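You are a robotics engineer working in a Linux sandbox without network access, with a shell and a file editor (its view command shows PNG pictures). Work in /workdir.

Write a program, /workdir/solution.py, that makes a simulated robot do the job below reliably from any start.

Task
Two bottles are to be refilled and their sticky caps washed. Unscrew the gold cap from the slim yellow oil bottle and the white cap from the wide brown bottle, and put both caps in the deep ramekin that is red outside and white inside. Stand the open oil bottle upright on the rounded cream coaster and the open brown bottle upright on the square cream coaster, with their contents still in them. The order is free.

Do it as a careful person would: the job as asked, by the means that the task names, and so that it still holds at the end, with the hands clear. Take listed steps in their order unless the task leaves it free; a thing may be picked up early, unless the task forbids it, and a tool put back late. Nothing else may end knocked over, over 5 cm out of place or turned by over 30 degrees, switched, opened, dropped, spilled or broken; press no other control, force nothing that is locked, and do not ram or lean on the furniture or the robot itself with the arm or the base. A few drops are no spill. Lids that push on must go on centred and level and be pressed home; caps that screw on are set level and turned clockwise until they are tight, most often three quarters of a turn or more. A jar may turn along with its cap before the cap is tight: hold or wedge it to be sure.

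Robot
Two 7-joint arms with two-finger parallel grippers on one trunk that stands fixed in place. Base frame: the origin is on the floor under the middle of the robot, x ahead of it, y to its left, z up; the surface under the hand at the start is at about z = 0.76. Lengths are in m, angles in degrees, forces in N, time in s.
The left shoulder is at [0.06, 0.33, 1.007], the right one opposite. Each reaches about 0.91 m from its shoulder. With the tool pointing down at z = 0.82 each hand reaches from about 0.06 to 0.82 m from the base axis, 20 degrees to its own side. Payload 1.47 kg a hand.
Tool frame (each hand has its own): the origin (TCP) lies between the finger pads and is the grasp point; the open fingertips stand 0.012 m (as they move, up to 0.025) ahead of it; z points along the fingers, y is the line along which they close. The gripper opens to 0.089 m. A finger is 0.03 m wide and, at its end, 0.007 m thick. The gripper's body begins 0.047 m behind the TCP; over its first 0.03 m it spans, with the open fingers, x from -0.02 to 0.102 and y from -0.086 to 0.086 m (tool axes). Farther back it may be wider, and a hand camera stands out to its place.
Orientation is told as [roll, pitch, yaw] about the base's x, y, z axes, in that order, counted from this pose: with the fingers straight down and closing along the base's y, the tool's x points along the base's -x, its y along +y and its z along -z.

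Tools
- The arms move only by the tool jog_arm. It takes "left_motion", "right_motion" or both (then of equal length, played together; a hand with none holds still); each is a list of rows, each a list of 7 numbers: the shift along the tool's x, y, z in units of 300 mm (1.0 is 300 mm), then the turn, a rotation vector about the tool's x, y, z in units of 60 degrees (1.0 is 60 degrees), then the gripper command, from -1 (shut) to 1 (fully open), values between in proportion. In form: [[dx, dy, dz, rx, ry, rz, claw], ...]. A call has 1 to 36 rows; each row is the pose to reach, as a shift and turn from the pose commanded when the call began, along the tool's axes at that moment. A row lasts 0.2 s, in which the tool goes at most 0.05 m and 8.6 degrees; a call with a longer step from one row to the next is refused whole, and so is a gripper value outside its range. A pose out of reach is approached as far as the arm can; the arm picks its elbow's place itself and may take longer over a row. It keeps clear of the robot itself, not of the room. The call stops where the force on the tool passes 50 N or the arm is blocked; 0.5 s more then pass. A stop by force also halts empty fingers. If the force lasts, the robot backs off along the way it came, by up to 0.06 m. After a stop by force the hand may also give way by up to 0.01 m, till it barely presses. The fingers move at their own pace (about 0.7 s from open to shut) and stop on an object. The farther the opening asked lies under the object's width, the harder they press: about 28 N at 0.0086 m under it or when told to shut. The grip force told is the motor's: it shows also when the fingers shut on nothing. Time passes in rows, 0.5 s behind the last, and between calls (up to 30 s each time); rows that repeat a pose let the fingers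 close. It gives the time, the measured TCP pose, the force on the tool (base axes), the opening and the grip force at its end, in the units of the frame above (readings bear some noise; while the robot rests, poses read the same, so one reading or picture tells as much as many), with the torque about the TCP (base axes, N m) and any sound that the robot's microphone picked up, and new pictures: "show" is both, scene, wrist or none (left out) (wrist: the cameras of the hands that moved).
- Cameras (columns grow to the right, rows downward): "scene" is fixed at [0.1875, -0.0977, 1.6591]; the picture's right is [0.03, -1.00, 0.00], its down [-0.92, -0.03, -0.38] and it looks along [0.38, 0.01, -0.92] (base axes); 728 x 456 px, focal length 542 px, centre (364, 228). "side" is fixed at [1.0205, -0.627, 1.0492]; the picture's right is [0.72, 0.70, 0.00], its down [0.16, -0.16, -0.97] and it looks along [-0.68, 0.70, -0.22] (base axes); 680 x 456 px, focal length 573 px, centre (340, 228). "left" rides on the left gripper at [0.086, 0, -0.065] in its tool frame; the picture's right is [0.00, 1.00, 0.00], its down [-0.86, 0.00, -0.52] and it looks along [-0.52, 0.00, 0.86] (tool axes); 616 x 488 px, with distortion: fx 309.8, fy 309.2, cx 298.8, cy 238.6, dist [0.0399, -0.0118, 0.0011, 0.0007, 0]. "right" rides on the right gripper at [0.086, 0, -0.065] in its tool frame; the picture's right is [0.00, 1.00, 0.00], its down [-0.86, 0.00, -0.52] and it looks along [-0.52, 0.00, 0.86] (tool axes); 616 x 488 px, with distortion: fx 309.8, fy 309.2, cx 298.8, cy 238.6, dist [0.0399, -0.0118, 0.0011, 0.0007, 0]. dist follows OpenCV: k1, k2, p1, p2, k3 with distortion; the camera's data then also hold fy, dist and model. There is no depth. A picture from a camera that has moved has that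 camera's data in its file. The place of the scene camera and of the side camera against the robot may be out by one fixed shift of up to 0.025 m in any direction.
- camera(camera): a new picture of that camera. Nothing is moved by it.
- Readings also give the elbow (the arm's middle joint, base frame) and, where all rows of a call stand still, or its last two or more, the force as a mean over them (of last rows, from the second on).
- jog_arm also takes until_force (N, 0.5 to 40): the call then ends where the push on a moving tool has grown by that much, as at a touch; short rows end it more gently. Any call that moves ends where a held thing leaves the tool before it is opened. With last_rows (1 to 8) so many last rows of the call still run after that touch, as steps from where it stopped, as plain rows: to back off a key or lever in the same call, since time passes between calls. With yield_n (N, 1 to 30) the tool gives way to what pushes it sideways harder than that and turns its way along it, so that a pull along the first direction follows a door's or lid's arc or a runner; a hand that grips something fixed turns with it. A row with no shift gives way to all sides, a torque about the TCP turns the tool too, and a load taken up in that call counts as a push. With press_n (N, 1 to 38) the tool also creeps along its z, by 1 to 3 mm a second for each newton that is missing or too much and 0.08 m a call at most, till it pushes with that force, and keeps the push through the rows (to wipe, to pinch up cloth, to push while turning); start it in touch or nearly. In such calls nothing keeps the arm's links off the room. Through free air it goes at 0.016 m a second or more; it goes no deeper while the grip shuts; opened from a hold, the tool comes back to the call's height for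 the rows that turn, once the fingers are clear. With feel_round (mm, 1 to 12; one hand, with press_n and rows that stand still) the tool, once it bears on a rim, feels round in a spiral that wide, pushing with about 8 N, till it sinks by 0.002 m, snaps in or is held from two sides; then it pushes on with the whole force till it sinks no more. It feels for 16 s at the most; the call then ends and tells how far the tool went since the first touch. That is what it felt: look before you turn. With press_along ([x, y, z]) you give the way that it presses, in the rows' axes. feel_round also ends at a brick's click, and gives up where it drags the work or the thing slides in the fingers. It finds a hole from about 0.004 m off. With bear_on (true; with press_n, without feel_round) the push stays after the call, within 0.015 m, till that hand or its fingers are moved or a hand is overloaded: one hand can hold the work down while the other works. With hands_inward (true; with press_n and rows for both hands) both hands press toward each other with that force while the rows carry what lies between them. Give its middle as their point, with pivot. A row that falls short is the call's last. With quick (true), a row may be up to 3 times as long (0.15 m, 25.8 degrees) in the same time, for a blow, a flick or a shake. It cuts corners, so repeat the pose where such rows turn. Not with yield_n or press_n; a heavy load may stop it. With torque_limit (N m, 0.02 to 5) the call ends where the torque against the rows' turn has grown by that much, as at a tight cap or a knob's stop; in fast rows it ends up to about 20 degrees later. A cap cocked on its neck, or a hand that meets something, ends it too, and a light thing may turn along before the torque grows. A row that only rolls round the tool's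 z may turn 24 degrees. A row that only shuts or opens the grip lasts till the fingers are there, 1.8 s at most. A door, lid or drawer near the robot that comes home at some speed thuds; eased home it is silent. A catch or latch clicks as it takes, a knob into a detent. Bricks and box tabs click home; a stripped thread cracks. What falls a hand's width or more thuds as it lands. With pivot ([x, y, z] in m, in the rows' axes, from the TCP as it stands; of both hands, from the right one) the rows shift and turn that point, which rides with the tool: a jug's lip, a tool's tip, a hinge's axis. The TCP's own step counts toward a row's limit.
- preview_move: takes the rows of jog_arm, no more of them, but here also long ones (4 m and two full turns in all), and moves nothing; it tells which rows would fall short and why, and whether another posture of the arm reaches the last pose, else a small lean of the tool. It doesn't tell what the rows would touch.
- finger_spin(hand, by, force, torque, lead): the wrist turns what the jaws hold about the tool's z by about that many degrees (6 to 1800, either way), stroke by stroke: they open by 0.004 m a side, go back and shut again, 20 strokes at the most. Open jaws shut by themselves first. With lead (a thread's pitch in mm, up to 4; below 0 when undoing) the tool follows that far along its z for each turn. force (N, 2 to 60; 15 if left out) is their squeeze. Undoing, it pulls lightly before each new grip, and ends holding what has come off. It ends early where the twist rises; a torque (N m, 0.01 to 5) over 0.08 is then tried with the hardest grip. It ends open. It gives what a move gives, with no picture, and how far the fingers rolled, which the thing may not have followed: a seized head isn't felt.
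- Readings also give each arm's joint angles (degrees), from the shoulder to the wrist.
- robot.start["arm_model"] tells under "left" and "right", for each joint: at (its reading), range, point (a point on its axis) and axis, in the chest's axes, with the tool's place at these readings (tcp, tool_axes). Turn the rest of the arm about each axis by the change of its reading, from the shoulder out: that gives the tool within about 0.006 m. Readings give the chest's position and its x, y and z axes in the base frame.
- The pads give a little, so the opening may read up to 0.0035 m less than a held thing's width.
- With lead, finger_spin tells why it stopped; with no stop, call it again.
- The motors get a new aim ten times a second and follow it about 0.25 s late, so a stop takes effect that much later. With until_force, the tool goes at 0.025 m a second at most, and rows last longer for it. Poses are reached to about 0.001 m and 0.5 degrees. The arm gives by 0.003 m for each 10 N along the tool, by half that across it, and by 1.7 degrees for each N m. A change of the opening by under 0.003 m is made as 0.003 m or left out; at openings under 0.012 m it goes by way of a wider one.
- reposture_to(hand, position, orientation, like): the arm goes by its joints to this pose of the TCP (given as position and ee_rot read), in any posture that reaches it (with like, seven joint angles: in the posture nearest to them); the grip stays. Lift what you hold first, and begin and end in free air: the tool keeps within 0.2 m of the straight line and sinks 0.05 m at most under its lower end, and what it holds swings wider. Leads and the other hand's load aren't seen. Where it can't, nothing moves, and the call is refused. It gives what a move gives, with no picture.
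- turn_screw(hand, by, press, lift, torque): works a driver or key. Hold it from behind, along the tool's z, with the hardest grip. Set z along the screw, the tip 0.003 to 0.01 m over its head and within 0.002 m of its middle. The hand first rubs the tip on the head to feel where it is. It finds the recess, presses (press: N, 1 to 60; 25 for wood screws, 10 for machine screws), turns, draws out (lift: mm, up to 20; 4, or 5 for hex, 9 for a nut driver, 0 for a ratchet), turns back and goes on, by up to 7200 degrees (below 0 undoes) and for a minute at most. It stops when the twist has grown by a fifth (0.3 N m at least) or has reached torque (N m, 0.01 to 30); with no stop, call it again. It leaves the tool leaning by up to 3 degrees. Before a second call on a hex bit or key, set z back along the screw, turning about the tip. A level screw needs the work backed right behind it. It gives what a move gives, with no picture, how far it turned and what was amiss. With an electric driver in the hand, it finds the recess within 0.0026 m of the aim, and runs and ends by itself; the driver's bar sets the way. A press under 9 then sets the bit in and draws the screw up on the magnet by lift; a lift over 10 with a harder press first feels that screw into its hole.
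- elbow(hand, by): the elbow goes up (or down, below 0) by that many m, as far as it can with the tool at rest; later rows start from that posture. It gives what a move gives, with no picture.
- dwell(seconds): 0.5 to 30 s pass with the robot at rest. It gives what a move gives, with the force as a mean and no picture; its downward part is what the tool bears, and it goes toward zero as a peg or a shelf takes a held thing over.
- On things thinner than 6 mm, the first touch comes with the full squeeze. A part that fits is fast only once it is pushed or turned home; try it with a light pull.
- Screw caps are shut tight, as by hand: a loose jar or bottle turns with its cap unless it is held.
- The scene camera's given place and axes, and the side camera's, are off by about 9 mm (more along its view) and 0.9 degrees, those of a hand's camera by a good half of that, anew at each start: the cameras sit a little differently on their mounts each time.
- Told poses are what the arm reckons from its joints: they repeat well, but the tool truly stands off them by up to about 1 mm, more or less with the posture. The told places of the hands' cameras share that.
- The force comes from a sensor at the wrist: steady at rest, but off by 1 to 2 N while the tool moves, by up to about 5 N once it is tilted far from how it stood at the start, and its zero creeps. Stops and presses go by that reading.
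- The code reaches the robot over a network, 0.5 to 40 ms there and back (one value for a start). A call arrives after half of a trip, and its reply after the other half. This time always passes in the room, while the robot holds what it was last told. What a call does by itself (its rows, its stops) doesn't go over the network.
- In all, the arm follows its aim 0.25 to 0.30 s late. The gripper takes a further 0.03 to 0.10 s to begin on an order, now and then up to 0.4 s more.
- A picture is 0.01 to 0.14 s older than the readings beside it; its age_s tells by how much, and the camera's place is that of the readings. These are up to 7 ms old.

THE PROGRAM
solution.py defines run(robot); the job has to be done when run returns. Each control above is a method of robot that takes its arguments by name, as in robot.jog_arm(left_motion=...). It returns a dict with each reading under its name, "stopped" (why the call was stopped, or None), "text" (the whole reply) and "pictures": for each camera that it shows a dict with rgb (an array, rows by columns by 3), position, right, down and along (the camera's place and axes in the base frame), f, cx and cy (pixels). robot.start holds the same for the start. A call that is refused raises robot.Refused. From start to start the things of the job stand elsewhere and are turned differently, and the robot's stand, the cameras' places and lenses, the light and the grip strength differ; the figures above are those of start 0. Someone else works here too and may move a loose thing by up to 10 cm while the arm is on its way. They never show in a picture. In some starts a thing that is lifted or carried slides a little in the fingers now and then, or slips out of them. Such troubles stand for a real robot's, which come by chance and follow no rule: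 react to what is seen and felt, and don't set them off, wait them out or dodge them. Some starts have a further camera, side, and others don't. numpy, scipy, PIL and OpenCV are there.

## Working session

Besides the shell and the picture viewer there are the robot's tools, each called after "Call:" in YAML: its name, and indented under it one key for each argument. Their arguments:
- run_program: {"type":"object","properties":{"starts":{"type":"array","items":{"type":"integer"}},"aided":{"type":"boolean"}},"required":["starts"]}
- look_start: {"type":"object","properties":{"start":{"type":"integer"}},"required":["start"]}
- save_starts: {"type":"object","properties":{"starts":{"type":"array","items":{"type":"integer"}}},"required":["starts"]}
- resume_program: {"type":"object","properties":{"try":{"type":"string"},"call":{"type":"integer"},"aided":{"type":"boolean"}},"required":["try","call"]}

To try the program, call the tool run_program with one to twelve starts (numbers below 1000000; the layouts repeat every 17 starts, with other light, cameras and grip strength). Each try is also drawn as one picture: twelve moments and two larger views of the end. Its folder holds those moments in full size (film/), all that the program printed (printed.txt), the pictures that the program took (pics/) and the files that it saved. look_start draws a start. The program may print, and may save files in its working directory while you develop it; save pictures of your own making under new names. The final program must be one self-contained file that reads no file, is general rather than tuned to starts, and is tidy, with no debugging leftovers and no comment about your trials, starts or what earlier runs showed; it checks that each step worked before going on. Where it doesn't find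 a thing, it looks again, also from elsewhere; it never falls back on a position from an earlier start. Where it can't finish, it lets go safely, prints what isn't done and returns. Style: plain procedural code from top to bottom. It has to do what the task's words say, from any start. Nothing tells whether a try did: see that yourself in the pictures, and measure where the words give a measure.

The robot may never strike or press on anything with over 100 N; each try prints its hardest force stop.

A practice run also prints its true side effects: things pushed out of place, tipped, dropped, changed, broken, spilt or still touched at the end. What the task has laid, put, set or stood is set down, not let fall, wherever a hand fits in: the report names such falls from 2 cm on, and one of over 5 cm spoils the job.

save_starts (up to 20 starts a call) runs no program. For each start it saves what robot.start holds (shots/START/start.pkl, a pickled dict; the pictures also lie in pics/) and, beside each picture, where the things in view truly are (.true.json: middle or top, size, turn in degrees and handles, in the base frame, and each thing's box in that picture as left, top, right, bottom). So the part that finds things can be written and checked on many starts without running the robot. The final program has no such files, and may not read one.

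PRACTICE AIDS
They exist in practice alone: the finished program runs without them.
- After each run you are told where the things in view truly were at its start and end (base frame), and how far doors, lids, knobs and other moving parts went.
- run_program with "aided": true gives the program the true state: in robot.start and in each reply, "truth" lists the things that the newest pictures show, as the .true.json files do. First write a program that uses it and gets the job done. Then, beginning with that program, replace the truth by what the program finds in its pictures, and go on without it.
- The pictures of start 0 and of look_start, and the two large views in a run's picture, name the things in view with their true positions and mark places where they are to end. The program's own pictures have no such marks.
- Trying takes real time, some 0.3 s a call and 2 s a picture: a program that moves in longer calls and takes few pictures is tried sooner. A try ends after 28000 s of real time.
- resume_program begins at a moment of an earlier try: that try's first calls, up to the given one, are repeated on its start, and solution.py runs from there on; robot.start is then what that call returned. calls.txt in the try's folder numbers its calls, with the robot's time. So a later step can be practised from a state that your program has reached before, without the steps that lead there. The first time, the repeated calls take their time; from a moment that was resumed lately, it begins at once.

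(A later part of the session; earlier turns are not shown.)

```bash
cd /workdir && cat /tmp/bash_jobs.1000/e19da990197d/stdout; sed -n 700,760p runs/010_start11/log.txt | grep -v "cap \[" | sed -e 's/ q \[[^]]*\]//' -e 's/jog_arm//' | cut -c1-140
```

```text
brown bottle 53 col [0.51 0.64 0.74 0.79] edge [0.36 0.37 0.4  0.43] sum [1.27 1.51 1.6  1.68] err [0.92 2.16 2.39 2.47] miss 0 []
    low: [(_start4, 20, 0.54, 0.36), (_start3, 20, 0.51, 0.44), (_start7, 20, 0.79, 0.36), (_start7, 18, 0.77, 0.37), (_start6, 18, 0.77, 0.37)]
    bad: [(_start6, 18, 0.77, 0.37, 2), (_start7, 20, 0.79, 0.36, 2), (_start7, 30, 0.76, 0.4, 2), (_start7, 39, 0.9, 0.41, 2)]
    false 271 [(_start8, 12, 0.91, 0.26), (start11, 12, 0.97, 0.14), (start11, 10, 0.99, 0.14), (_start5, 12, 0.88, 0.17), (_start4, 12, 0.88, 0.17)]
gold cap 41 col [0.21 0.4  0.74 0.84] edge [0.23 0.23 0.29 0.32] sum [0.89 1.02 1.32 1.47] err [ 1.9   3.11  4.72 11.01] miss 19 [(start11, 266), (start11, 348), (start11, 350), (start11, 464), (start11, 528)]
    low: [(_start8, 863, 0.21, 0.34), (start11, 553, 0.4, 0.25), (_start9, 397, 0.24, 0.39), (_start8, 593, 0.48, 0.34), (start10, 381, 0.77, 0.23)]
    bad: [(start11, 553, 0.4, 0.25, 11), (start11, 563, 0.96, 0.24, 5), (start10, 546, 0.88, 0.29, 4), (start10, 199, 0.69, 0.31, 4)]
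    false 210 [(_start6, 423, 0.94, 0.31), (_start6, 468, 0.79, 0.36), (_start6, 390, 0.86, 0.31), (_start6, 402, 0.89, 0.28), (_start6, 462, 0.84, 0.28)]
oil bottle 73 col [0.39 0.63 0.77 0.9 ] edge [0.22 0.26 0.29 0.31] sum [0.86 1.24 1.4  1.51] err [ 1.34  2.61  4.73 10.32] miss 7 [(_start0, 20), (_start1, 20), (start10, 105), (start11, 10), (_start4, 20)]
    low: [(_start8, 90, 0.39, 0.23), (_start7, 142, 0.53, 0.22), (_start4, 104, 0.6, 0.3), (start10, 10, 0.65, 0.29), (_start6, 104, 0.7, 0.27)]
    bad: [(_start8, 90, 0.39, 0.23, 10), (_start7, 142, 0.53, 0.22, 8), (_start7, 144, 0.7, 0.29, 5), (start11, 96, 0.96, 0.27, 4)]
    false 195 [(_start5, 10, 0.73, 0.24), (_start0, 40, 0.59, 0.27), (start11, 10, 0.71, 0.2), (_start3, 124, 0.6, 0.24), (_start5, 112, 0.58, 0.24)]
open brown bottle 46 col [0.77 0.85 0.88 0.92] edge [0.25 0.31 0.33 0.35] sum [1.41 1.48 1.57 1.62] err [0.92 2.06 2.95 3.33] miss 37 [(_start0, 92), (_start0, 94), (_start0, 96), (_start2, 87), (_start3, 86)]
    low: [(_start6, 515, 0.91, 0.25), (_start6, 635, 0.9, 0.26), (_start4, 120, 0.77, 0.36), (_start3, 124, 0.83, 0.33), (_start1, 87, 0.92, 0.31)]
    bad: [(_start7, 210, 1.0, 0.32, 3), (_start6, 635, 0.9, 0.26, 3), (_start6, 515, 0.91, 0.25, 2), (_start6, 351, 0.92, 0.33, 2)]
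    false 873 [(_start4, 208, 1.34, 0.17), (_start5, 384, 1.31, 0.18), (_start9, 488, 1.34, 0.16), (_start5, 320, 1.32, 0.16), (start10, 508, 1.33, 0.16)]
open oil bottle 122 col [0.51 0.56 0.69 0.77] edge [0.1  0.2  0.26 0.29] sum [0.8  1.08 1.23 1.35] err [ 1.05  4.02 12.21 18.51] miss 14 [(_start3, 177), (start10, 603), (_start4, 188), (_start8, 255), (_start8, 283)]
    low: [(_start8, 314, 0.51, 0.14), (_start5, 391, 0.72, 0.1), (start11, 563, 0.71, 0.12), (start11, 535, 0.73, 0.12), (start11, 553, 0.57, 0.19)]
    bad: [(_start8, 385, 0.62, 0.23, 19), (start11, 563, 0.71, 0.12, 16), (_start6, 645, 0.56, 0.23, 15), (_start8, 314, 0.51, 0.14, 13)]
    false 285 [(start11, 404, 0.98, 0.22), (_start6, 216, 0.89, 0.26), (_start6, 464, 0.79, 0.26), (_start6, 488, 0.73, 0.28), (_start6, 208, 0.75, 0.26)]
ramekin 210 col [0.2  0.25 0.29 0.36] edge [0.24 0.3  0.32 0.35] sum [0.7  0.91 0.99 1.08] err [1.19 2.47 3.19 5.78] miss 97 [(start10, 93), (start10, 95), (start10, 184), (start10, 199), (start10, 205)]
    low: [(_start4, 84, 0.22, 0.24), (_start9, 106, 0.25, 0.24), (_start8, 328, 0.25, 0.25), (start10, 83, 0.29, 0.25), (_start5, 78, 0.26, 0.27)]
    bad: [(_start9, 432, 0.43, 0.33, 6), (_start7, 206, 0.36, 0.36, 5), (_start5, 78, 0.26, 0.27, 4), (_start8, 82, 0.39, 0.33, 4)]
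    false 1364 [(_start5, 34, 0.5, 0.36), (start10, 354, 0.72, 0.25), (start10, 95, 0.7, 0.24), (_start4, 178, 0.66, 0.25), (_start9, 40, 0.63, 0.27)]
round coaster 98 col [0.28 0.75 0.83 0.92] edge [0.24 0.44 0.49 0.53] sum [0.75 1.65 1.84 1.98] err [ 0.97  1.67  2.32 18.66] miss 4 [(_start1, 127), (start11, 550), (_start6, 125), (_start9, 161)]
    low: [(_start6, 423, 0.28, 0.24), (start11, 355, 0.47, 0.35), (start11, 558, 0.76, 0.41), (_start7, 4, 0.83, 0.4), (_start6, 614, 0.65, 0.49)]
    bad: [(_start6, 423, 0.28, 0.24, 19), (start11, 355, 0.47, 0.35, 12), (_start7, 4, 0.83, 0.4, 4), (_start7, 133, 0.96, 0.56, 2)]
    false 1078 [(_start4, 220, 0.82, 0.39), (_start7, 153, 0.88, 0.31), (start11, 125, 0.92, 0.29), (_start8, 356, 0.76, 0.36), (start11, 384, 0.8, 0.33)]
square coaster 37 col [0.56 0.61 0.78 0.88] edge [0.34 0.45 0.53 0.58] sum [1.34 1.77 1.87 1.98] err [ 1.08  2.22  3.8  15.18] miss 0 []
    low: [(_start4, 26, 0.66, 0.34), (_start1, 39, 0.83, 0.47), (_start7, 98, 0.64, 0.57), (_start6, 285, 0.56, 0.61), (_start3, 40, 0.91, 0.44)]
    bad: [(_start4, 26, 0.66, 0.34, 15), (_start6, 285, 0.56, 0.61, 4), (_start7, 6, 0.81, 0.59, 3), (_start7, 98, 0.64, 0.57, 2)]
    false 906 [(_start7, 123, 0.86, 0.45), (start10, 35, 0.77, 0.46), (start10, 115, 0.76, 0.46), (_start4, 220, 0.82, 0.42), (_start8, 356, 0.76, 0.42)]
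white cap 16 col [0.64 0.64 0.66 0.67] edge [0.42 0.42 0.44 0.51] sum [1.48 1.49 1.58 1.74] err [1.07 1.91 2.15 2.22] miss 13 [(_start6, 164), (_start6, 180), (_start6, 182), (_start6, 210), (_start6, 226)]
    low: [(_start6, 168, 0.64, 0.42), (_start6, 237, 0.65, 0.43), (_start6, 191, 0.67, 0.42), (_start6, 299, 0.7, 0.44), (_start8, 283, 0.67, 0.48)]
    bad: [(_start6, 162, 0.67, 0.5, 2), (_start6, 208, 0.69, 0.49, 2), (_start6, 329, 0.82, 0.48, 2), (_start6, 274, 0.7, 0.55, 2)]
    false 1030 [(_start6, 106, 0.91, 0.44), (start11, 399, 0.96, 0.37), (start11, 276, 0.97, 0.35), (_start8, 891, 0.95, 0.36), (_start8, 867, 0.96, 0.35)]
  #342 camera right
  #343 t=571.4  right [0.6449, -0.0431, 1.0504] [-0.1, 15.1, -153.9] w 0.0352 0.1 F [0.8, -0.1, -0.4] Tz 0.01   
  #344 camera right
  #345 t=573.0  right [0.6924, -0.1741, 1.0504] [-0.1, 15.3, -166.1] w 0.0352 0.1 F [0.9, 0.4, -0.1] Tz -0.01   
  #346 camera right
< lies_in_ramekin False
> locate gold cap
  #347 t=574.9  right [0.4617, -0.1484, 1.0003] [0.0, 15.4, -155.7] w 0.0352 0.1 F [0.6, 0.1, 0.0] Tz 0.01   
  #348 camera right
    cand gold cap 
    find gold cap 1 False [0.4801, -0.1403] 
  #349 t=576.4  right [0.4334, -0.0838, 1.0502] [-0.1, 15.3, -146.8] w 0.0352 0.1 F [1.0, 0.2, -0.1] Tz 0.01   
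  #350 camera right
    cand gold cap 
    find gold cap 1 False [0.4801, -0.1403] 
  #351 t=578.1  right [0.4906, -0.2116, 1.0501] [-0.4, 15.1, -164.9] w 0.0352 0.0 F [0.8, 0.5, -0.2] Tz -0.01   
  #352 camera right
    cand gold cap 0.68 0.34 [ 0.479 -0.138]
    find gold cap 1 True [0.4789, -0.1379] err [-0.1  0.1]
< locate [0.4789, -0.1379]
> pick_up gold cap
< roomiest_roll 60
  #353 t=581.2  right [0.4793, -0.1366, 0.95] [-0.2, 0.1, -95.3] w 0.052 0.1 F [0.5, 0.3, -0.1] Tz 0.0   
  #354 t=582.5  right [0.4789, -0.1369, 0.8549] [-0.2, 0.1, -95.5] w 0.052 0.1 F [0.8, 0.2, 0.0] Tz -0.01   
  #355 camera right
    cand gold cap 0.89 0.37 [ 0.479 -0.137]
    find gold cap 1 True [0.4794, -0.137] err [0.4 1. ]
  #356 t=586.0  right [0.4796, -0.136, 0.7901] [-0.2, 0.1, -95.5] w 0.052 0.1 F [0.8, 0.3, 0.0] Tz 0.0 {'until_force': 4}  
      MOVED round coaster [0.416, -0.185, 0.764] -> [0.406, -0.213, 0.764] tilt 0
      TRUTH round coaster [0.416, -0.185, 0.764] -> [0.406, -0.213, 0.764] tilt 0
  #357 t=587.6  right [0.4801, -0.1355, 0.79] [-0.1, 0.1, -95.5] w 0.0232 27.6 F [0.7, 0.3, 0.1] Tz -0.01   
< pick_up True
> put_in_ramekin
> roomiest_roll ramekin [0.6869, -0.102, 0.8104] 0 0.024
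< roomiest_roll 0
  #358 t=589.9  right [0.4784, -0.1375, 0.9512] [0.1, 0.2, -95.5] w 0.0232 28.5 F [1.0, 0.0, 0.0] Tz -0.01   
  #359 t=592.3  right [0.6574, -0.1122, 0.9512] [0.1, 0.2, -160.0] w 0.0232 28.2 F [0.8, 0.4, -0.1] Tz -0.01   
  #360 t=593.2  right [0.6578, -0.1124, 0.9212] [0.1, 0.2, -159.9] w 0.0232 28.1 F [0.7, 0.2, 0.1] Tz -0.01   
  #361 camera right
    cand ramekin 0.42 0.34 [ 0.688 -0.103]
    find ramekin 1 False [0.6869, -0.102] 
> locate ramekin
  #362 t=595.2  right [0.667, -0.1094, 1.0012] [0.1, 15.2, -159.9] w 0.0232 27.5 F [0.6, 0.1, -0.4] Tz 0.01   
  #363 camera right
    cand ramekin 0.27 0.41 [ 0.687 -0.101] | 0.18 0.21 [ 0.675 -0.188]
    find ramekin 1 False [0.6869, -0.102] 
  #364 t=597.0  right [0.643, -0.0435, 1.0513] [0.0, 15.1, -153.9] w 0.0232 27.7 F [1.0, -0.1, -0.4] Tz 0.02   
  #365 camera right
    cand ramekin 0.27 0.37 [ 0.686 -0.102] | 0.23 0.23 [ 0.627 -0.165]
    find ramekin 1 False [0.6869, -0.102] 
  #366 t=599.0  right [0.6919, -0.1737, 1.0504] [0.0, 15.3, -165.7] w 0.0232 28.0 F [0.6, 0.9, -0.4] Tz -0.02   
  #367 camera right
    cand ramekin 0.35 0.40 [ 0.687 -0.102] | 0.27 0.17 [ 0.723 -0.226]
    find ramekin 1 True [0.6868, -0.102] err [ 0.8 -1. ]
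```

```bash
cd /workdir && ls && wc -l src/*.py dev/*.py && cat build.sh && cat src/a_head.py src/b_vision.py
```

```text
__pycache__
build.sh
dev
pics
runs
shots
solution.py
src
src_v1
start0
view
  156 src/a_head.py
  257 src/b_vision.py
  393 src/c_motion.py
  356 src/d_job.py
  104 dev/base.py
   22 dev/brief.py
   40 dev/cal.py
   21 dev/data.py
   28 dev/dataset.py
   24 dev/e1.py
   35 dev/e2.py
   61 dev/e3.py
   21 dev/e4.py
   43 dev/ev.py
   13 dev/evs.py
   24 dev/exp1.py
   33 dev/fitdims.py
   66 dev/hooks.py
   18 dev/mont.py
   12 dev/pm.py
   26 dev/scan.py
   11 dev/scan2.py
   29 dev/stats.py
   14 dev/summ.py
   21 dev/t1.py
   26 dev/t3.py
   17 dev/t4.py
   44 dev/vis.py
 1915 total
#!/bin/bash
cd /workdir
if [ "$1" = final ]; then cat src/*.py > solution.py; else cat src/*.py dev/hooks.py > solution.py; fi
python3 -m py_compile solution.py && wc -l solution.py
"""Open two bottles, put their caps in the ramekin and stand them on their coasters.

The right hand looks, carries and unscrews from above.  The left hand steadies
the standing bottle from the side.  Lengths are in m, angles in degrees, and
heights named h are measured from the table.
"""
from itertools import combinations
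from types import SimpleNamespace

import cv2
import numpy as np
from scipy import ndimage
from scipy.optimize import least_squares
from scipy.spatial.transform import Rotation

UP = np.array([0.0, 0.0, 1.0])
TOOL_DOWN = np.diag([-1.0, 1.0, -1.0])
FULL_OPEN = 0.089
ROUGH_TABLE = 0.76

# Shapes.  body: (h, radius) of a turned shape; rims: (h, radius) of circles that
# show all round; cues: (colour, h, inner radius, outer radius, weight) of flat rings.
BROWN_BODY = [(0.002, 0.0335), (0.070, 0.0335), (0.080, 0.0325), (0.090, 0.029), (0.102, 0.0215)]
OIL_BODY = [(0.002, 0.020), (0.066, 0.020), (0.075, 0.0185), (0.084, 0.0145), (0.092, 0.009)]
BROWN_CUES = [('brown', 0.082, 0.023, 0.032, 1.0), ('brown', 0.082, 0.045, 0.060, -0.7)]
OIL_CUES = [('yellow', 0.076, 0.0, 0.018, 0.8), ('yellow', 0.076, 0.030, 0.045, -0.8)]
COASTER_CUES = [('plain', 0.008, 0.0, 0.030, 1.0), ('plain', 0.008, 0.050, 0.062, -0.8)]
SHAPES = {
    'brown bottle': dict(
        body=BROWN_BODY + [(0.110, 0.0225), (0.129, 0.0225)], rims=[(0.129, 0.0222)],
        cues=BROWN_CUES + [('white', 0.129, 0.0, 0.020, 0.5), ('white', 0.129, 0.030, 0.040, -0.3)]),
    'open brown bottle': dict(
        body=BROWN_BODY + [(0.107, 0.023), (0.108, 0.0192), (0.126, 0.0192)], rims=[(0.126, 0.018), (0.107, 0.0235)],
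        cues=BROWN_CUES + [('dark', 0.126, 0.0, 0.015, 0.4)]),
    'oil bottle': dict(
        body=OIL_BODY + [(0.100, 0.012), (0.116, 0.012)], rims=[(0.116, 0.0118)],
        cues=OIL_CUES + [('yellow', 0.104, 0.0, 0.011, 0.3), ('yellow', 0.116, 0.018, 0.028, -0.2)]),
    'open oil bottle': dict(
        body=OIL_BODY + [(0.096, 0.012), (0.097, 0.009), (0.113, 0.009)], rims=[(0.113, 0.008), (0.096, 0.0128)],
        cues=OIL_CUES + [('yellow', 0.095, 0.0, 0.010, 0.2)]),
    'ramekin': dict(
        body=[(0.002, 0.039), (0.034, 0.0425), (0.036, 0.044), (0.046, 0.044)], rims=[(0.046, 0.0433)],
        cues=[('red', 0.046, 0.042, 0.047, 1.5), ('red', 0.046, 0.0, 0.036, -1.5),
              ('white', 0.046, 0.0, 0.036, 0.4), ('white', 0.046, 0.052, 0.062, -0.4)]),
    'white cap': dict(
        body=[(0.0, 0.0225), (0.019, 0.0225)], rims=[(0.019, 0.0222)],
        cues=[('white', 0.019, 0.0, 0.020, 1.0), ('white', 0.019, 0.032, 0.042, -0.8)]),
    'gold cap': dict(
        body=[(0.0, 0.012), (0.016, 0.012)], rims=[(0.016, 0.0118)],
        cues=[('gold', 0.012, 0.0, 0.011, 1.0), ('gold', 0.012, 0.018, 0.028, -0.8)]),
    'square coaster': dict(corners=[0.006, 0.006, 0.006, 0.006], cues=COASTER_CUES),
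    'round coaster': dict(corners=[0.035, 0.016, 0.016, 0.035], cues=COASTER_CUES),
}
COASTER_HALF, COASTER_HEIGHT = 0.035, 0.008
RAMEKIN_FLOOR, RAMEKIN_HEIGHT = 0.0075, 0.046
CAPS = {'brown bottle': 'white cap', 'oil bottle': 'gold cap'}
COASTERS = {'brown bottle': 'square coaster', 'oil bottle': 'round coaster'}
# How far the fingers reach down past the top of a cap, and of a bottle that they carry.
CAP_GRIP, BOTTLE_GRIP = 0.011, 0.016
# The ramekin tapers: with their tips below this h the fingers cannot open off the white cap.
FINGERS_IN_RAMEKIN = 0.025
# At this h the right hand passes over everything on the table.
CROSSING = 0.19
THREAD_LEAD = 0.0035
UNKNOWN_HEIGHT = 0.09
# An edge is probed this many pixels outside it, inside it and deep inside it.
PROBES = (1.0, -2.0, -5.0)

# The left hand steadies a bottle leaning this far, which leaves its camera just clear of the table.
HOLD_LEAN, HOLD_HEIGHT = 60.0, 0.060
# The right hand swings this far to each side without meeting the left.
STROKE = 40.0
LEFT_REST = np.array([0.33, 0.42, 1.12])
LEFT_REST_POSTURE = [10, -40, -10, 122, -8, 95, -160]
RIGHT_POSTURE = [0, 0, 0, 110, 0, 55, 0]
# Where the right hand looks from to take in the whole table: x, y, h, azimuth, lean.
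SURVEY = [(0.43, -0.30, 0.31, 0, 12), (0.66, -0.30, 0.31, -15, 31), (0.70, -0.08, 0.31, 15, 20),
          (0.58, 0.08, 0.31, 50, 25), (0.40, 0.02, 0.31, 100, 15), (0.53, -0.10, 0.36, 20, 3),
          (0.42, -0.17, 0.31, -50, 25)]

# The plan of the table is a grid over the area that the arms can work in.
CELL = 0.002
PLAN_X, PLAN_Y = np.meshgrid(np.arange(0.16, 1.0, CELL), np.arange(-0.58, 0.44, CELL), indexing='ij')
PLAN = np.stack([PLAN_X, PLAN_Y], -1)


class Trouble(Exception):
    """A step has failed in a way that cannot be mended."""


# ---------------------------------------------------------------- geometry

def turn(axis, angle):
    return Rotation.from_euler(axis, angle, degrees=True).as_matrix()


def heading(azimuth):
    a = np.radians(azimuth)
    return np.stack([np.cos(a), np.sin(a), 0 * a], -1)


def azimuth_of(vector):
    return np.degrees(np.arctan2(vector[1], vector[0]))


def distance(a, b):
    return np.linalg.norm(np.asarray(a)[..., :2] - np.asarray(b)[..., :2], axis=-1)


def over(xy, z):
    xy = np.asarray(xy, float)[..., :2]
    return np.concatenate([xy, np.broadcast_to(np.asarray(z, float)[..., None], xy.shape[:-1] + (1,))], -1)


def overhand(azimuth, lean=0.0, roll=0.0):
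    """Tool axes with the fingers leaning toward the azimuth and the camera on that side, or rolled off it."""
    return turn('z', azimuth) @ turn('y', -lean) @ turn('z', 180 + roll) @ TOOL_DOWN


def underhand(azimuth, lean):
    """Tool axes with the fingers leaning toward the azimuth and the camera beneath them."""
    return turn('z', azimuth) @ turn('y', -lean) @ TOOL_DOWN


def fingertip(opening):
    """How far the fingertips stand ahead of the tool point; the fingers swing on links."""
    return np.sqrt(0.055 ** 2 - (opening / 2 - 0.009) ** 2) - 0.030


def hand_balls(opening):
    """A hand with its camera and wrist as balls (x, y, z, radius) in its tool frame."""
    fingers = ((opening / 2 + 0.005, -0.005, 0.02), (opening / 2 + 0.028, -0.055, 0.02), (0.025, -0.08, 0.035))
    return np.array([(0.088, 0, -0.078, 0.022), (0.055, 0, -0.105, 0.015),
                     (0, 0, -0.13, 0.05), (0, 0, -0.19, 0.045), (0, 0, -0.25, 0.05)]
                    + [(0, side * y, z, radius) for side in (-1, 1) for y, z, radius in fingers])


def size_of(shape):
    """Radius and height."""
    if 'corners' in SHAPES[shape]:
        return COASTER_HALF * np.sqrt(2), COASTER_HEIGHT
    heights, radii = np.array(SHAPES[shape]['body']).T
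    return radii.max(), heights.max()


def top_width(shape):
    return 2 * SHAPES[shape]['body'][-1][1]


def blur(image, sigma):
    return cv2.GaussianBlur(image, (0, 0), sigma)


def ramp(value, none, full):
    return np.clip((value - none) / (full - none), 0, 1)


# ---------------------------------------------------------------- cameras

def camera_axes(view):
    return np.array([view['right'], view['down'], view['along']])


def project(view, points):
    local = (np.asarray(points) - view['position']) @ camera_axes(view).T
    depth = np.maximum(local[..., 2], 1e-3)
    x, y = local[..., 0] / depth, local[..., 1] / depth
    k1, k2, p1, p2, k3 = view['dist']
    r2 = np.minimum(x * x + y * y, 2.5)
    gain = 1 + r2 * (k1 + r2 * (k2 + r2 * k3))
    u = x * gain + 2 * p1 * x * y + p2 * (r2 + 2 * x * x)
    v = y * gain + p1 * (r2 + 2 * y * y) + 2 * p2 * x * y
    return np.clip(np.stack([view['f'] * u + view['cx'], view['fy'] * v + view['cy']], -1), -9000, 9000)


def sight_lines(view, pixels):
    matrix = np.array([[view['f'], 0, view['cx']], [0, view['fy'], view['cy']], [0, 0, 1]])
    flat = cv2.undistortPoints(np.asarray(pixels, float).reshape(-1, 1, 2), matrix, np.array(view['dist']))
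    return over(flat.reshape(-1, 2), 1.0)


def meet_level(view, lines, z):
    rays = lines @ camera_axes(view)
    return (view['position'] + rays * ((z - view['position'][2]) / rays[:, 2:]))[:, :2]


def sample(image, pixels):
    pixels = pixels.astype(np.float32)
    return cv2.remap(image, pixels[..., 0], pixels[..., 1], cv2.INTER_LINEAR)


def remounted(view, mount):
    """The view with its camera shifted and turned by the six numbers of the mount's error."""
    axes = camera_axes(view)
    right, down, along = Rotation.from_rotvec(mount[3:6]).as_matrix().T @ axes
    return dict(view, position=view['position'] + mount[:3] @ axes, right=right, down=down, along=along)


def calibrate(views):
    """The mount's error and the table's level that make the table's speckles agree between views."""
    sift = cv2.SIFT_create(1200)
    marks = []
    for view in views:
        points, codes = sift.detectAndCompute(cv2.cvtColor(view['rgb'], cv2.COLOR_RGB2GRAY),
                                              view['clear'].astype(np.uint8))
        marks.append((sight_lines(view, [point.pt for point in points]), codes))
    spots = [meet_level(view, lines, ROUGH_TABLE) for view, (lines, _) in zip(views, marks)]
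    pairs = []
    for i, j in combinations(range(len(views)), 2):
        near = (distance(spots[i][:, None], spots[j]) < 0.04).astype(np.uint8)
        found = cv2.BFMatcher().knnMatch(marks[i][1], marks[j][1], 2, near)
        good = [m[0] for m in found if len(m) == 2 and m[0].distance < 0.6 * m[1].distance]
        if good:
            pairs.append((i, j, marks[i][0][[m.queryIdx for m in good]], marks[j][0][[m.trainIdx for m in good]]))
    if not pairs:
        raise Trouble('the pictures of the table do not match each other')

    def gaps(guess):
        moved = [remounted(view, guess) for view in views]
        return np.concatenate([meet_level(moved[i], a, guess[6]) - meet_level(moved[j], b, guess[6])
                               for i, j, a, b in pairs]).ravel()

    guess = np.r_[np.zeros(6), ROUGH_TABLE]
    for scale in (0.005, 0.0007):
        guess = least_squares(gaps, guess, loss='cauchy', f_scale=scale, x_scale=0.01).x
    if np.sum(np.abs(gaps(guess)) < 0.001) < 300:
        raise Trouble('the hand camera could not be calibrated')
    return guess[:6], guess[6]


def blot(view, mask, points):
    cv2.fillConvexPoly(mask, cv2.convexHull(project(view, points).reshape(-1, 2).astype(np.int32)), 0)


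def blot_thing(view, mask, shape, foot):
    rings = [foot + h * UP + (r + 0.003) * heading(np.arange(0, 360, 20)) for h, r in SHAPES[shape]['body']]
    for pair in zip(rings, rings[1:]):
        blot(view, mask, np.array(pair))


def clear_of_fingers(view, place, axes, opening):
    """1 where the picture shows the room, 0 where the hand's own fingers are."""
    mask = np.ones(view['rgb'].shape[:2], np.float32)
    tip = fingertip(opening)
    for side in (-1, 1):
        for thick, front, back in ((0.016, tip + 0.003, tip - 0.045), (0.050, tip - 0.040, -0.050)):
            corners = [[x, side * (opening / 2 + y), z]
                       for x in (-0.018, 0.018) for y in (-0.003, thick) for z in (front, back)]
            blot(view, mask, np.array(corners) @ axes.T + place)
    return mask


def bare_table(views, table):
    """The cells of the plan where two views show the same speckles at the table's level."""
    layers = []
    for view in views:
        pixels = project(view, over(PLAN, table))
        grey = np.log(sample(blur(view['rgb'].mean(-1, dtype=np.float32), 0.6), pixels) + 20)
        detail = blur(grey, 0.7) - blur(grey, 2.5)
        seen = ndimage.minimum_filter(sample(view['clear'], pixels), 7) > 0.5
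        layers.append((detail, np.sqrt(blur(detail ** 2, 3) + 0.01 ** 2), seen))
    agreement = np.max([blur(a[0] * b[0], 3) / (a[1] * b[1]) * (a[2] & b[2])
                        for a, b in combinations(layers, 2)], axis=0)
    bare = ndimage.binary_opening(ndimage.median_filter(agreement, 7) > 0.62, iterations=4)
    labels, _ = ndimage.label(bare)
    return labels == 1 + np.argmax(np.bincount(labels.ravel(), minlength=2)[1:])


def table_colour(views, bare, table):
    samples = []
    for view in views:
        pixels = project(view, over(PLAN, table))
        samples.append(sample(blur(view['rgb'], 1.0), pixels)[bare & (sample(view['clear'], pixels) > 0.5)])
    return np.median(np.concatenate(samples), axis=0).astype(np.float32)


def classify(view, reference):
    """Add to the view how much each pixel looks like each colour, measured against the table's."""
    level = np.log((blur(view['rgb'].astype(np.float32), 1.0) + 3) / (reference + 3))
    light = level[..., 1]
    red, blue = level[..., 0] - light, level[..., 2] - light
    grain = np.sqrt(np.maximum(blur(light ** 2, 1.5) - blur(light, 1.5) ** 2, 0))
    pale = ramp(blue, -0.02, 0.06) * ramp(red, 0.08, 0.03)
    view['colours'] = {
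        'yellow': ramp(blue, -0.25, -0.45) * ramp(red, 0.32, 0.24) * ramp(red, -0.08, 0.0),
        'gold': ramp(blue, -0.25, -0.45) * ramp(red, 0.55, 0.4) * ramp(red, -0.08, 0.0),
        'brown': ramp(light, -0.5, -0.8) * ramp(red, 0.12, 0.25) * ramp(red, 0.8, 0.6),
        'red': ramp(red, 0.25, 0.6),
        'dark': ramp(light, -0.6, -1.0),
        'white': pale * ramp(light, -0.9, -0.5) * ramp(grain, 0.10, 0.05),
        'plain': pale * ramp(light, -0.4, -0.1) * ramp(grain, 0.03, 0.012),
    }
    view['tones'] = np.dstack([light, 2 * red, 2 * blue])
    return view


# ---------------------------------------------------------------- finding things

def ring_kernel(inner, outer):
    steps = np.arange(-int(outer / CELL) - 1, int(outer / CELL) + 2) * CELL
    radius = np.hypot(*np.meshgrid(steps, steps))
    ring = ((radius >= inner) & (radius <= outer)).astype(np.float32)
    return ring / ring.sum()


def colour_evidence(shape, views, level):
    """For each cell of the plan, how well the colours fit the shape standing there."""
    total, weight = 0, 0
    for view in views:
        score, seen = 0, 1
        for colour, h, inner, outer, factor in SHAPES[shape]['cues']:
            pixels = project(view, over(PLAN, level + h))
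            clear = sample(view['clear'], pixels)
            kernel = ring_kernel(inner, outer)
            share = cv2.filter2D(clear, -1, kernel)
            score += factor * cv2.filter2D(clear * sample(view['colours'][colour], pixels), -1, kernel) / (share + 0.02)
            if factor > 0:
                seen = np.minimum(seen, ramp(share, 0.3, 0.9))
        total, weight = total + score * seen, weight + seen
    return total / np.maximum(weight, min(len(views), 2) - 0.3)


def spaced(line, count):
    """Points evenly spread along a line, and points just ahead of them."""
    run = np.r_[0, np.cumsum(distance(line[1:], line[:-1]) + 1e-9)]
    marks = (np.arange(count) + 0.5) / count * run[-1]
    return [np.stack([np.interp(marks + ahead, run, column) for column in line.T], -1) for ahead in (0, 0.0005)]


def outline(shape, eye, yaw):
    """Points on the edges that a camera at eye (from the shape's foot) sees, and points just along them."""
    model = SHAPES[shape]
    if 'corners' in model:
        loop = np.concatenate([(COASTER_HALF - r) * np.sqrt(2) * heading(45 + 90 * k)
                               + r * heading(90 * k + np.linspace(0, 90, 12))
                               for k, r in enumerate(model['corners'])])
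        return spaced(np.vstack([loop, loop[:1]]) @ turn('z', yaw).T + COASTER_HEIGHT * UP, 80)
    # Seen from the eye, each slice of a turned shape covers a disc of the table.
    heights, radii = np.array(model['body']).T
    h = np.linspace(heights[0], heights[-1], 130)
    gain = eye[2] / (eye[2] - h)
    middles, sizes = np.hypot(*eye[:2]) * (gain - 1), np.interp(h, heights, radii) * gain
    far, near = (middles + sizes).max(), (middles - sizes).min()
    along = near + (far - near) * (1 - np.cos(np.linspace(0, np.pi, 120))) / 2
    widths = np.sqrt(np.maximum(sizes ** 2 - (along[:, None] - middles) ** 2, 0))
    half = np.c_[along, -widths.max(1), h[widths.argmax(1)]][1:-1]
    edges = [spaced(np.vstack([half, half[::-1] * [1, -1, 1], half[:1]]), 72)]
    for level, radius in model['rims']:
        grown = eye[2] / (eye[2] - level)
        ring = radius * grown * heading(np.linspace(0, 360, 73)) + [np.hypot(*eye[:2]) * (grown - 1), 0, level]
        points, onward = spaced(ring, 40)
        hidden = (np.hypot(points[:, :1] - middles, points[:, 1:2]) < sizes)[:, h > level + 0.002].any(1)
        edges.append((points[~hidden], onward[~hidden]))
    points, onward = (np.concatenate(part) for part in zip(*edges))
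    frame = turn('z', azimuth_of(-eye))
    return [eye + (over(p @ frame.T, 0.0) - eye) * (1 - points[:, 2:] / eye[2]) for p in (points, onward)]


def edge_evidence(shape, views, level, centre, shifts, yaw):
    """For each shift from centre, how sharp the pictures are on the outline and how calm within it."""
    total, count, whole = 0, 0, 0
    for view in views:
        foot = over(centre, level)
        points, onward = outline(shape, view['position'] - foot, yaw)
        along = project(view, foot + onward) - project(view, foot + points)
        normal = along[:, ::-1] * [-1, 1] / (np.linalg.norm(along, axis=1, keepdims=True) + 1e-9)
        pixels = project(view, foot + points + over(shifts, 0.0)[:, None])
        outside, inside, deep = (sample(view['tones'], pixels + step * normal) for step in PROBES)
        jump, ripple = np.linalg.norm(outside - inside, axis=-1), np.linalg.norm(inside - deep, axis=-1)
        seen = sample(view['clear'], pixels) > 0.5
        total += (seen * (jump / (jump + 0.2) - 0.7 * ripple / (ripple + 0.2))).sum(1)
        count, whole = count + seen.sum(1), max(whole, len(points))
    return total / np.maximum(count, 0.6 * whole)


def square_of_shifts(step, count):
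    steps = np.arange(-count, count + 1) * step
    return np.stack(np.meshgrid(steps, steps), -1).reshape(-1, 2)


def fit_outline(shape, views, level, centre):
    yaws = np.arange(0, 360, 10.0) if 'corners' in SHAPES[shape] else [0.0]
    for shifts in (square_of_shifts(0.0012, 7), square_of_shifts(0.0003, 4)):
        scores = np.array([edge_evidence(shape, views, level, centre, shifts, yaw) for yaw in yaws])
        i, j = np.unravel_index(np.argmax(scores), scores.shape)
        centre = centre + shifts[j]
        yaws = yaws[i] + np.linspace(-6, 6, 7) if len(yaws) > 1 else yaws
    return centre, scores[i, j]


def candidates(shape, views, level, region):
    """The best few places of the shape within the region, as (colour fit, edge fit, place)."""
    evidence = np.where(region, colour_evidence(shape, views, level), 0)
    found = []
    for _ in range(3):
        cell = np.unravel_index(np.argmax(evidence), evidence.shape)
        if evidence[cell] < 0.15:
            break
        centre, edges = fit_outline(shape, views, level, PLAN[cell])
        found.append((evidence[cell], edges, centre))
        evidence[distance(PLAN, PLAN[cell]) < 0.04] = 0
    return found



def shows_cap_in_ramekin(view, cap, foot):
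    """Whether the view shows the cap inside the ramekin that stands at foot."""
    shifts = square_of_shifts(0.001, 34)
    reach = np.linalg.norm(shifts, axis=1)
    if cap == 'white cap':
        return edge_evidence(cap, [view], foot[2] + RAMEKIN_FLOOR, foot[:2], shifts[reach < 0.0145], 0).max() > 0.28
    mouth = project(view, foot + over(shifts[reach < 0.034], RAMEKIN_HEIGHT))
    return sample(view['colours']['gold'], mouth[None]).mean() > 0.03
```

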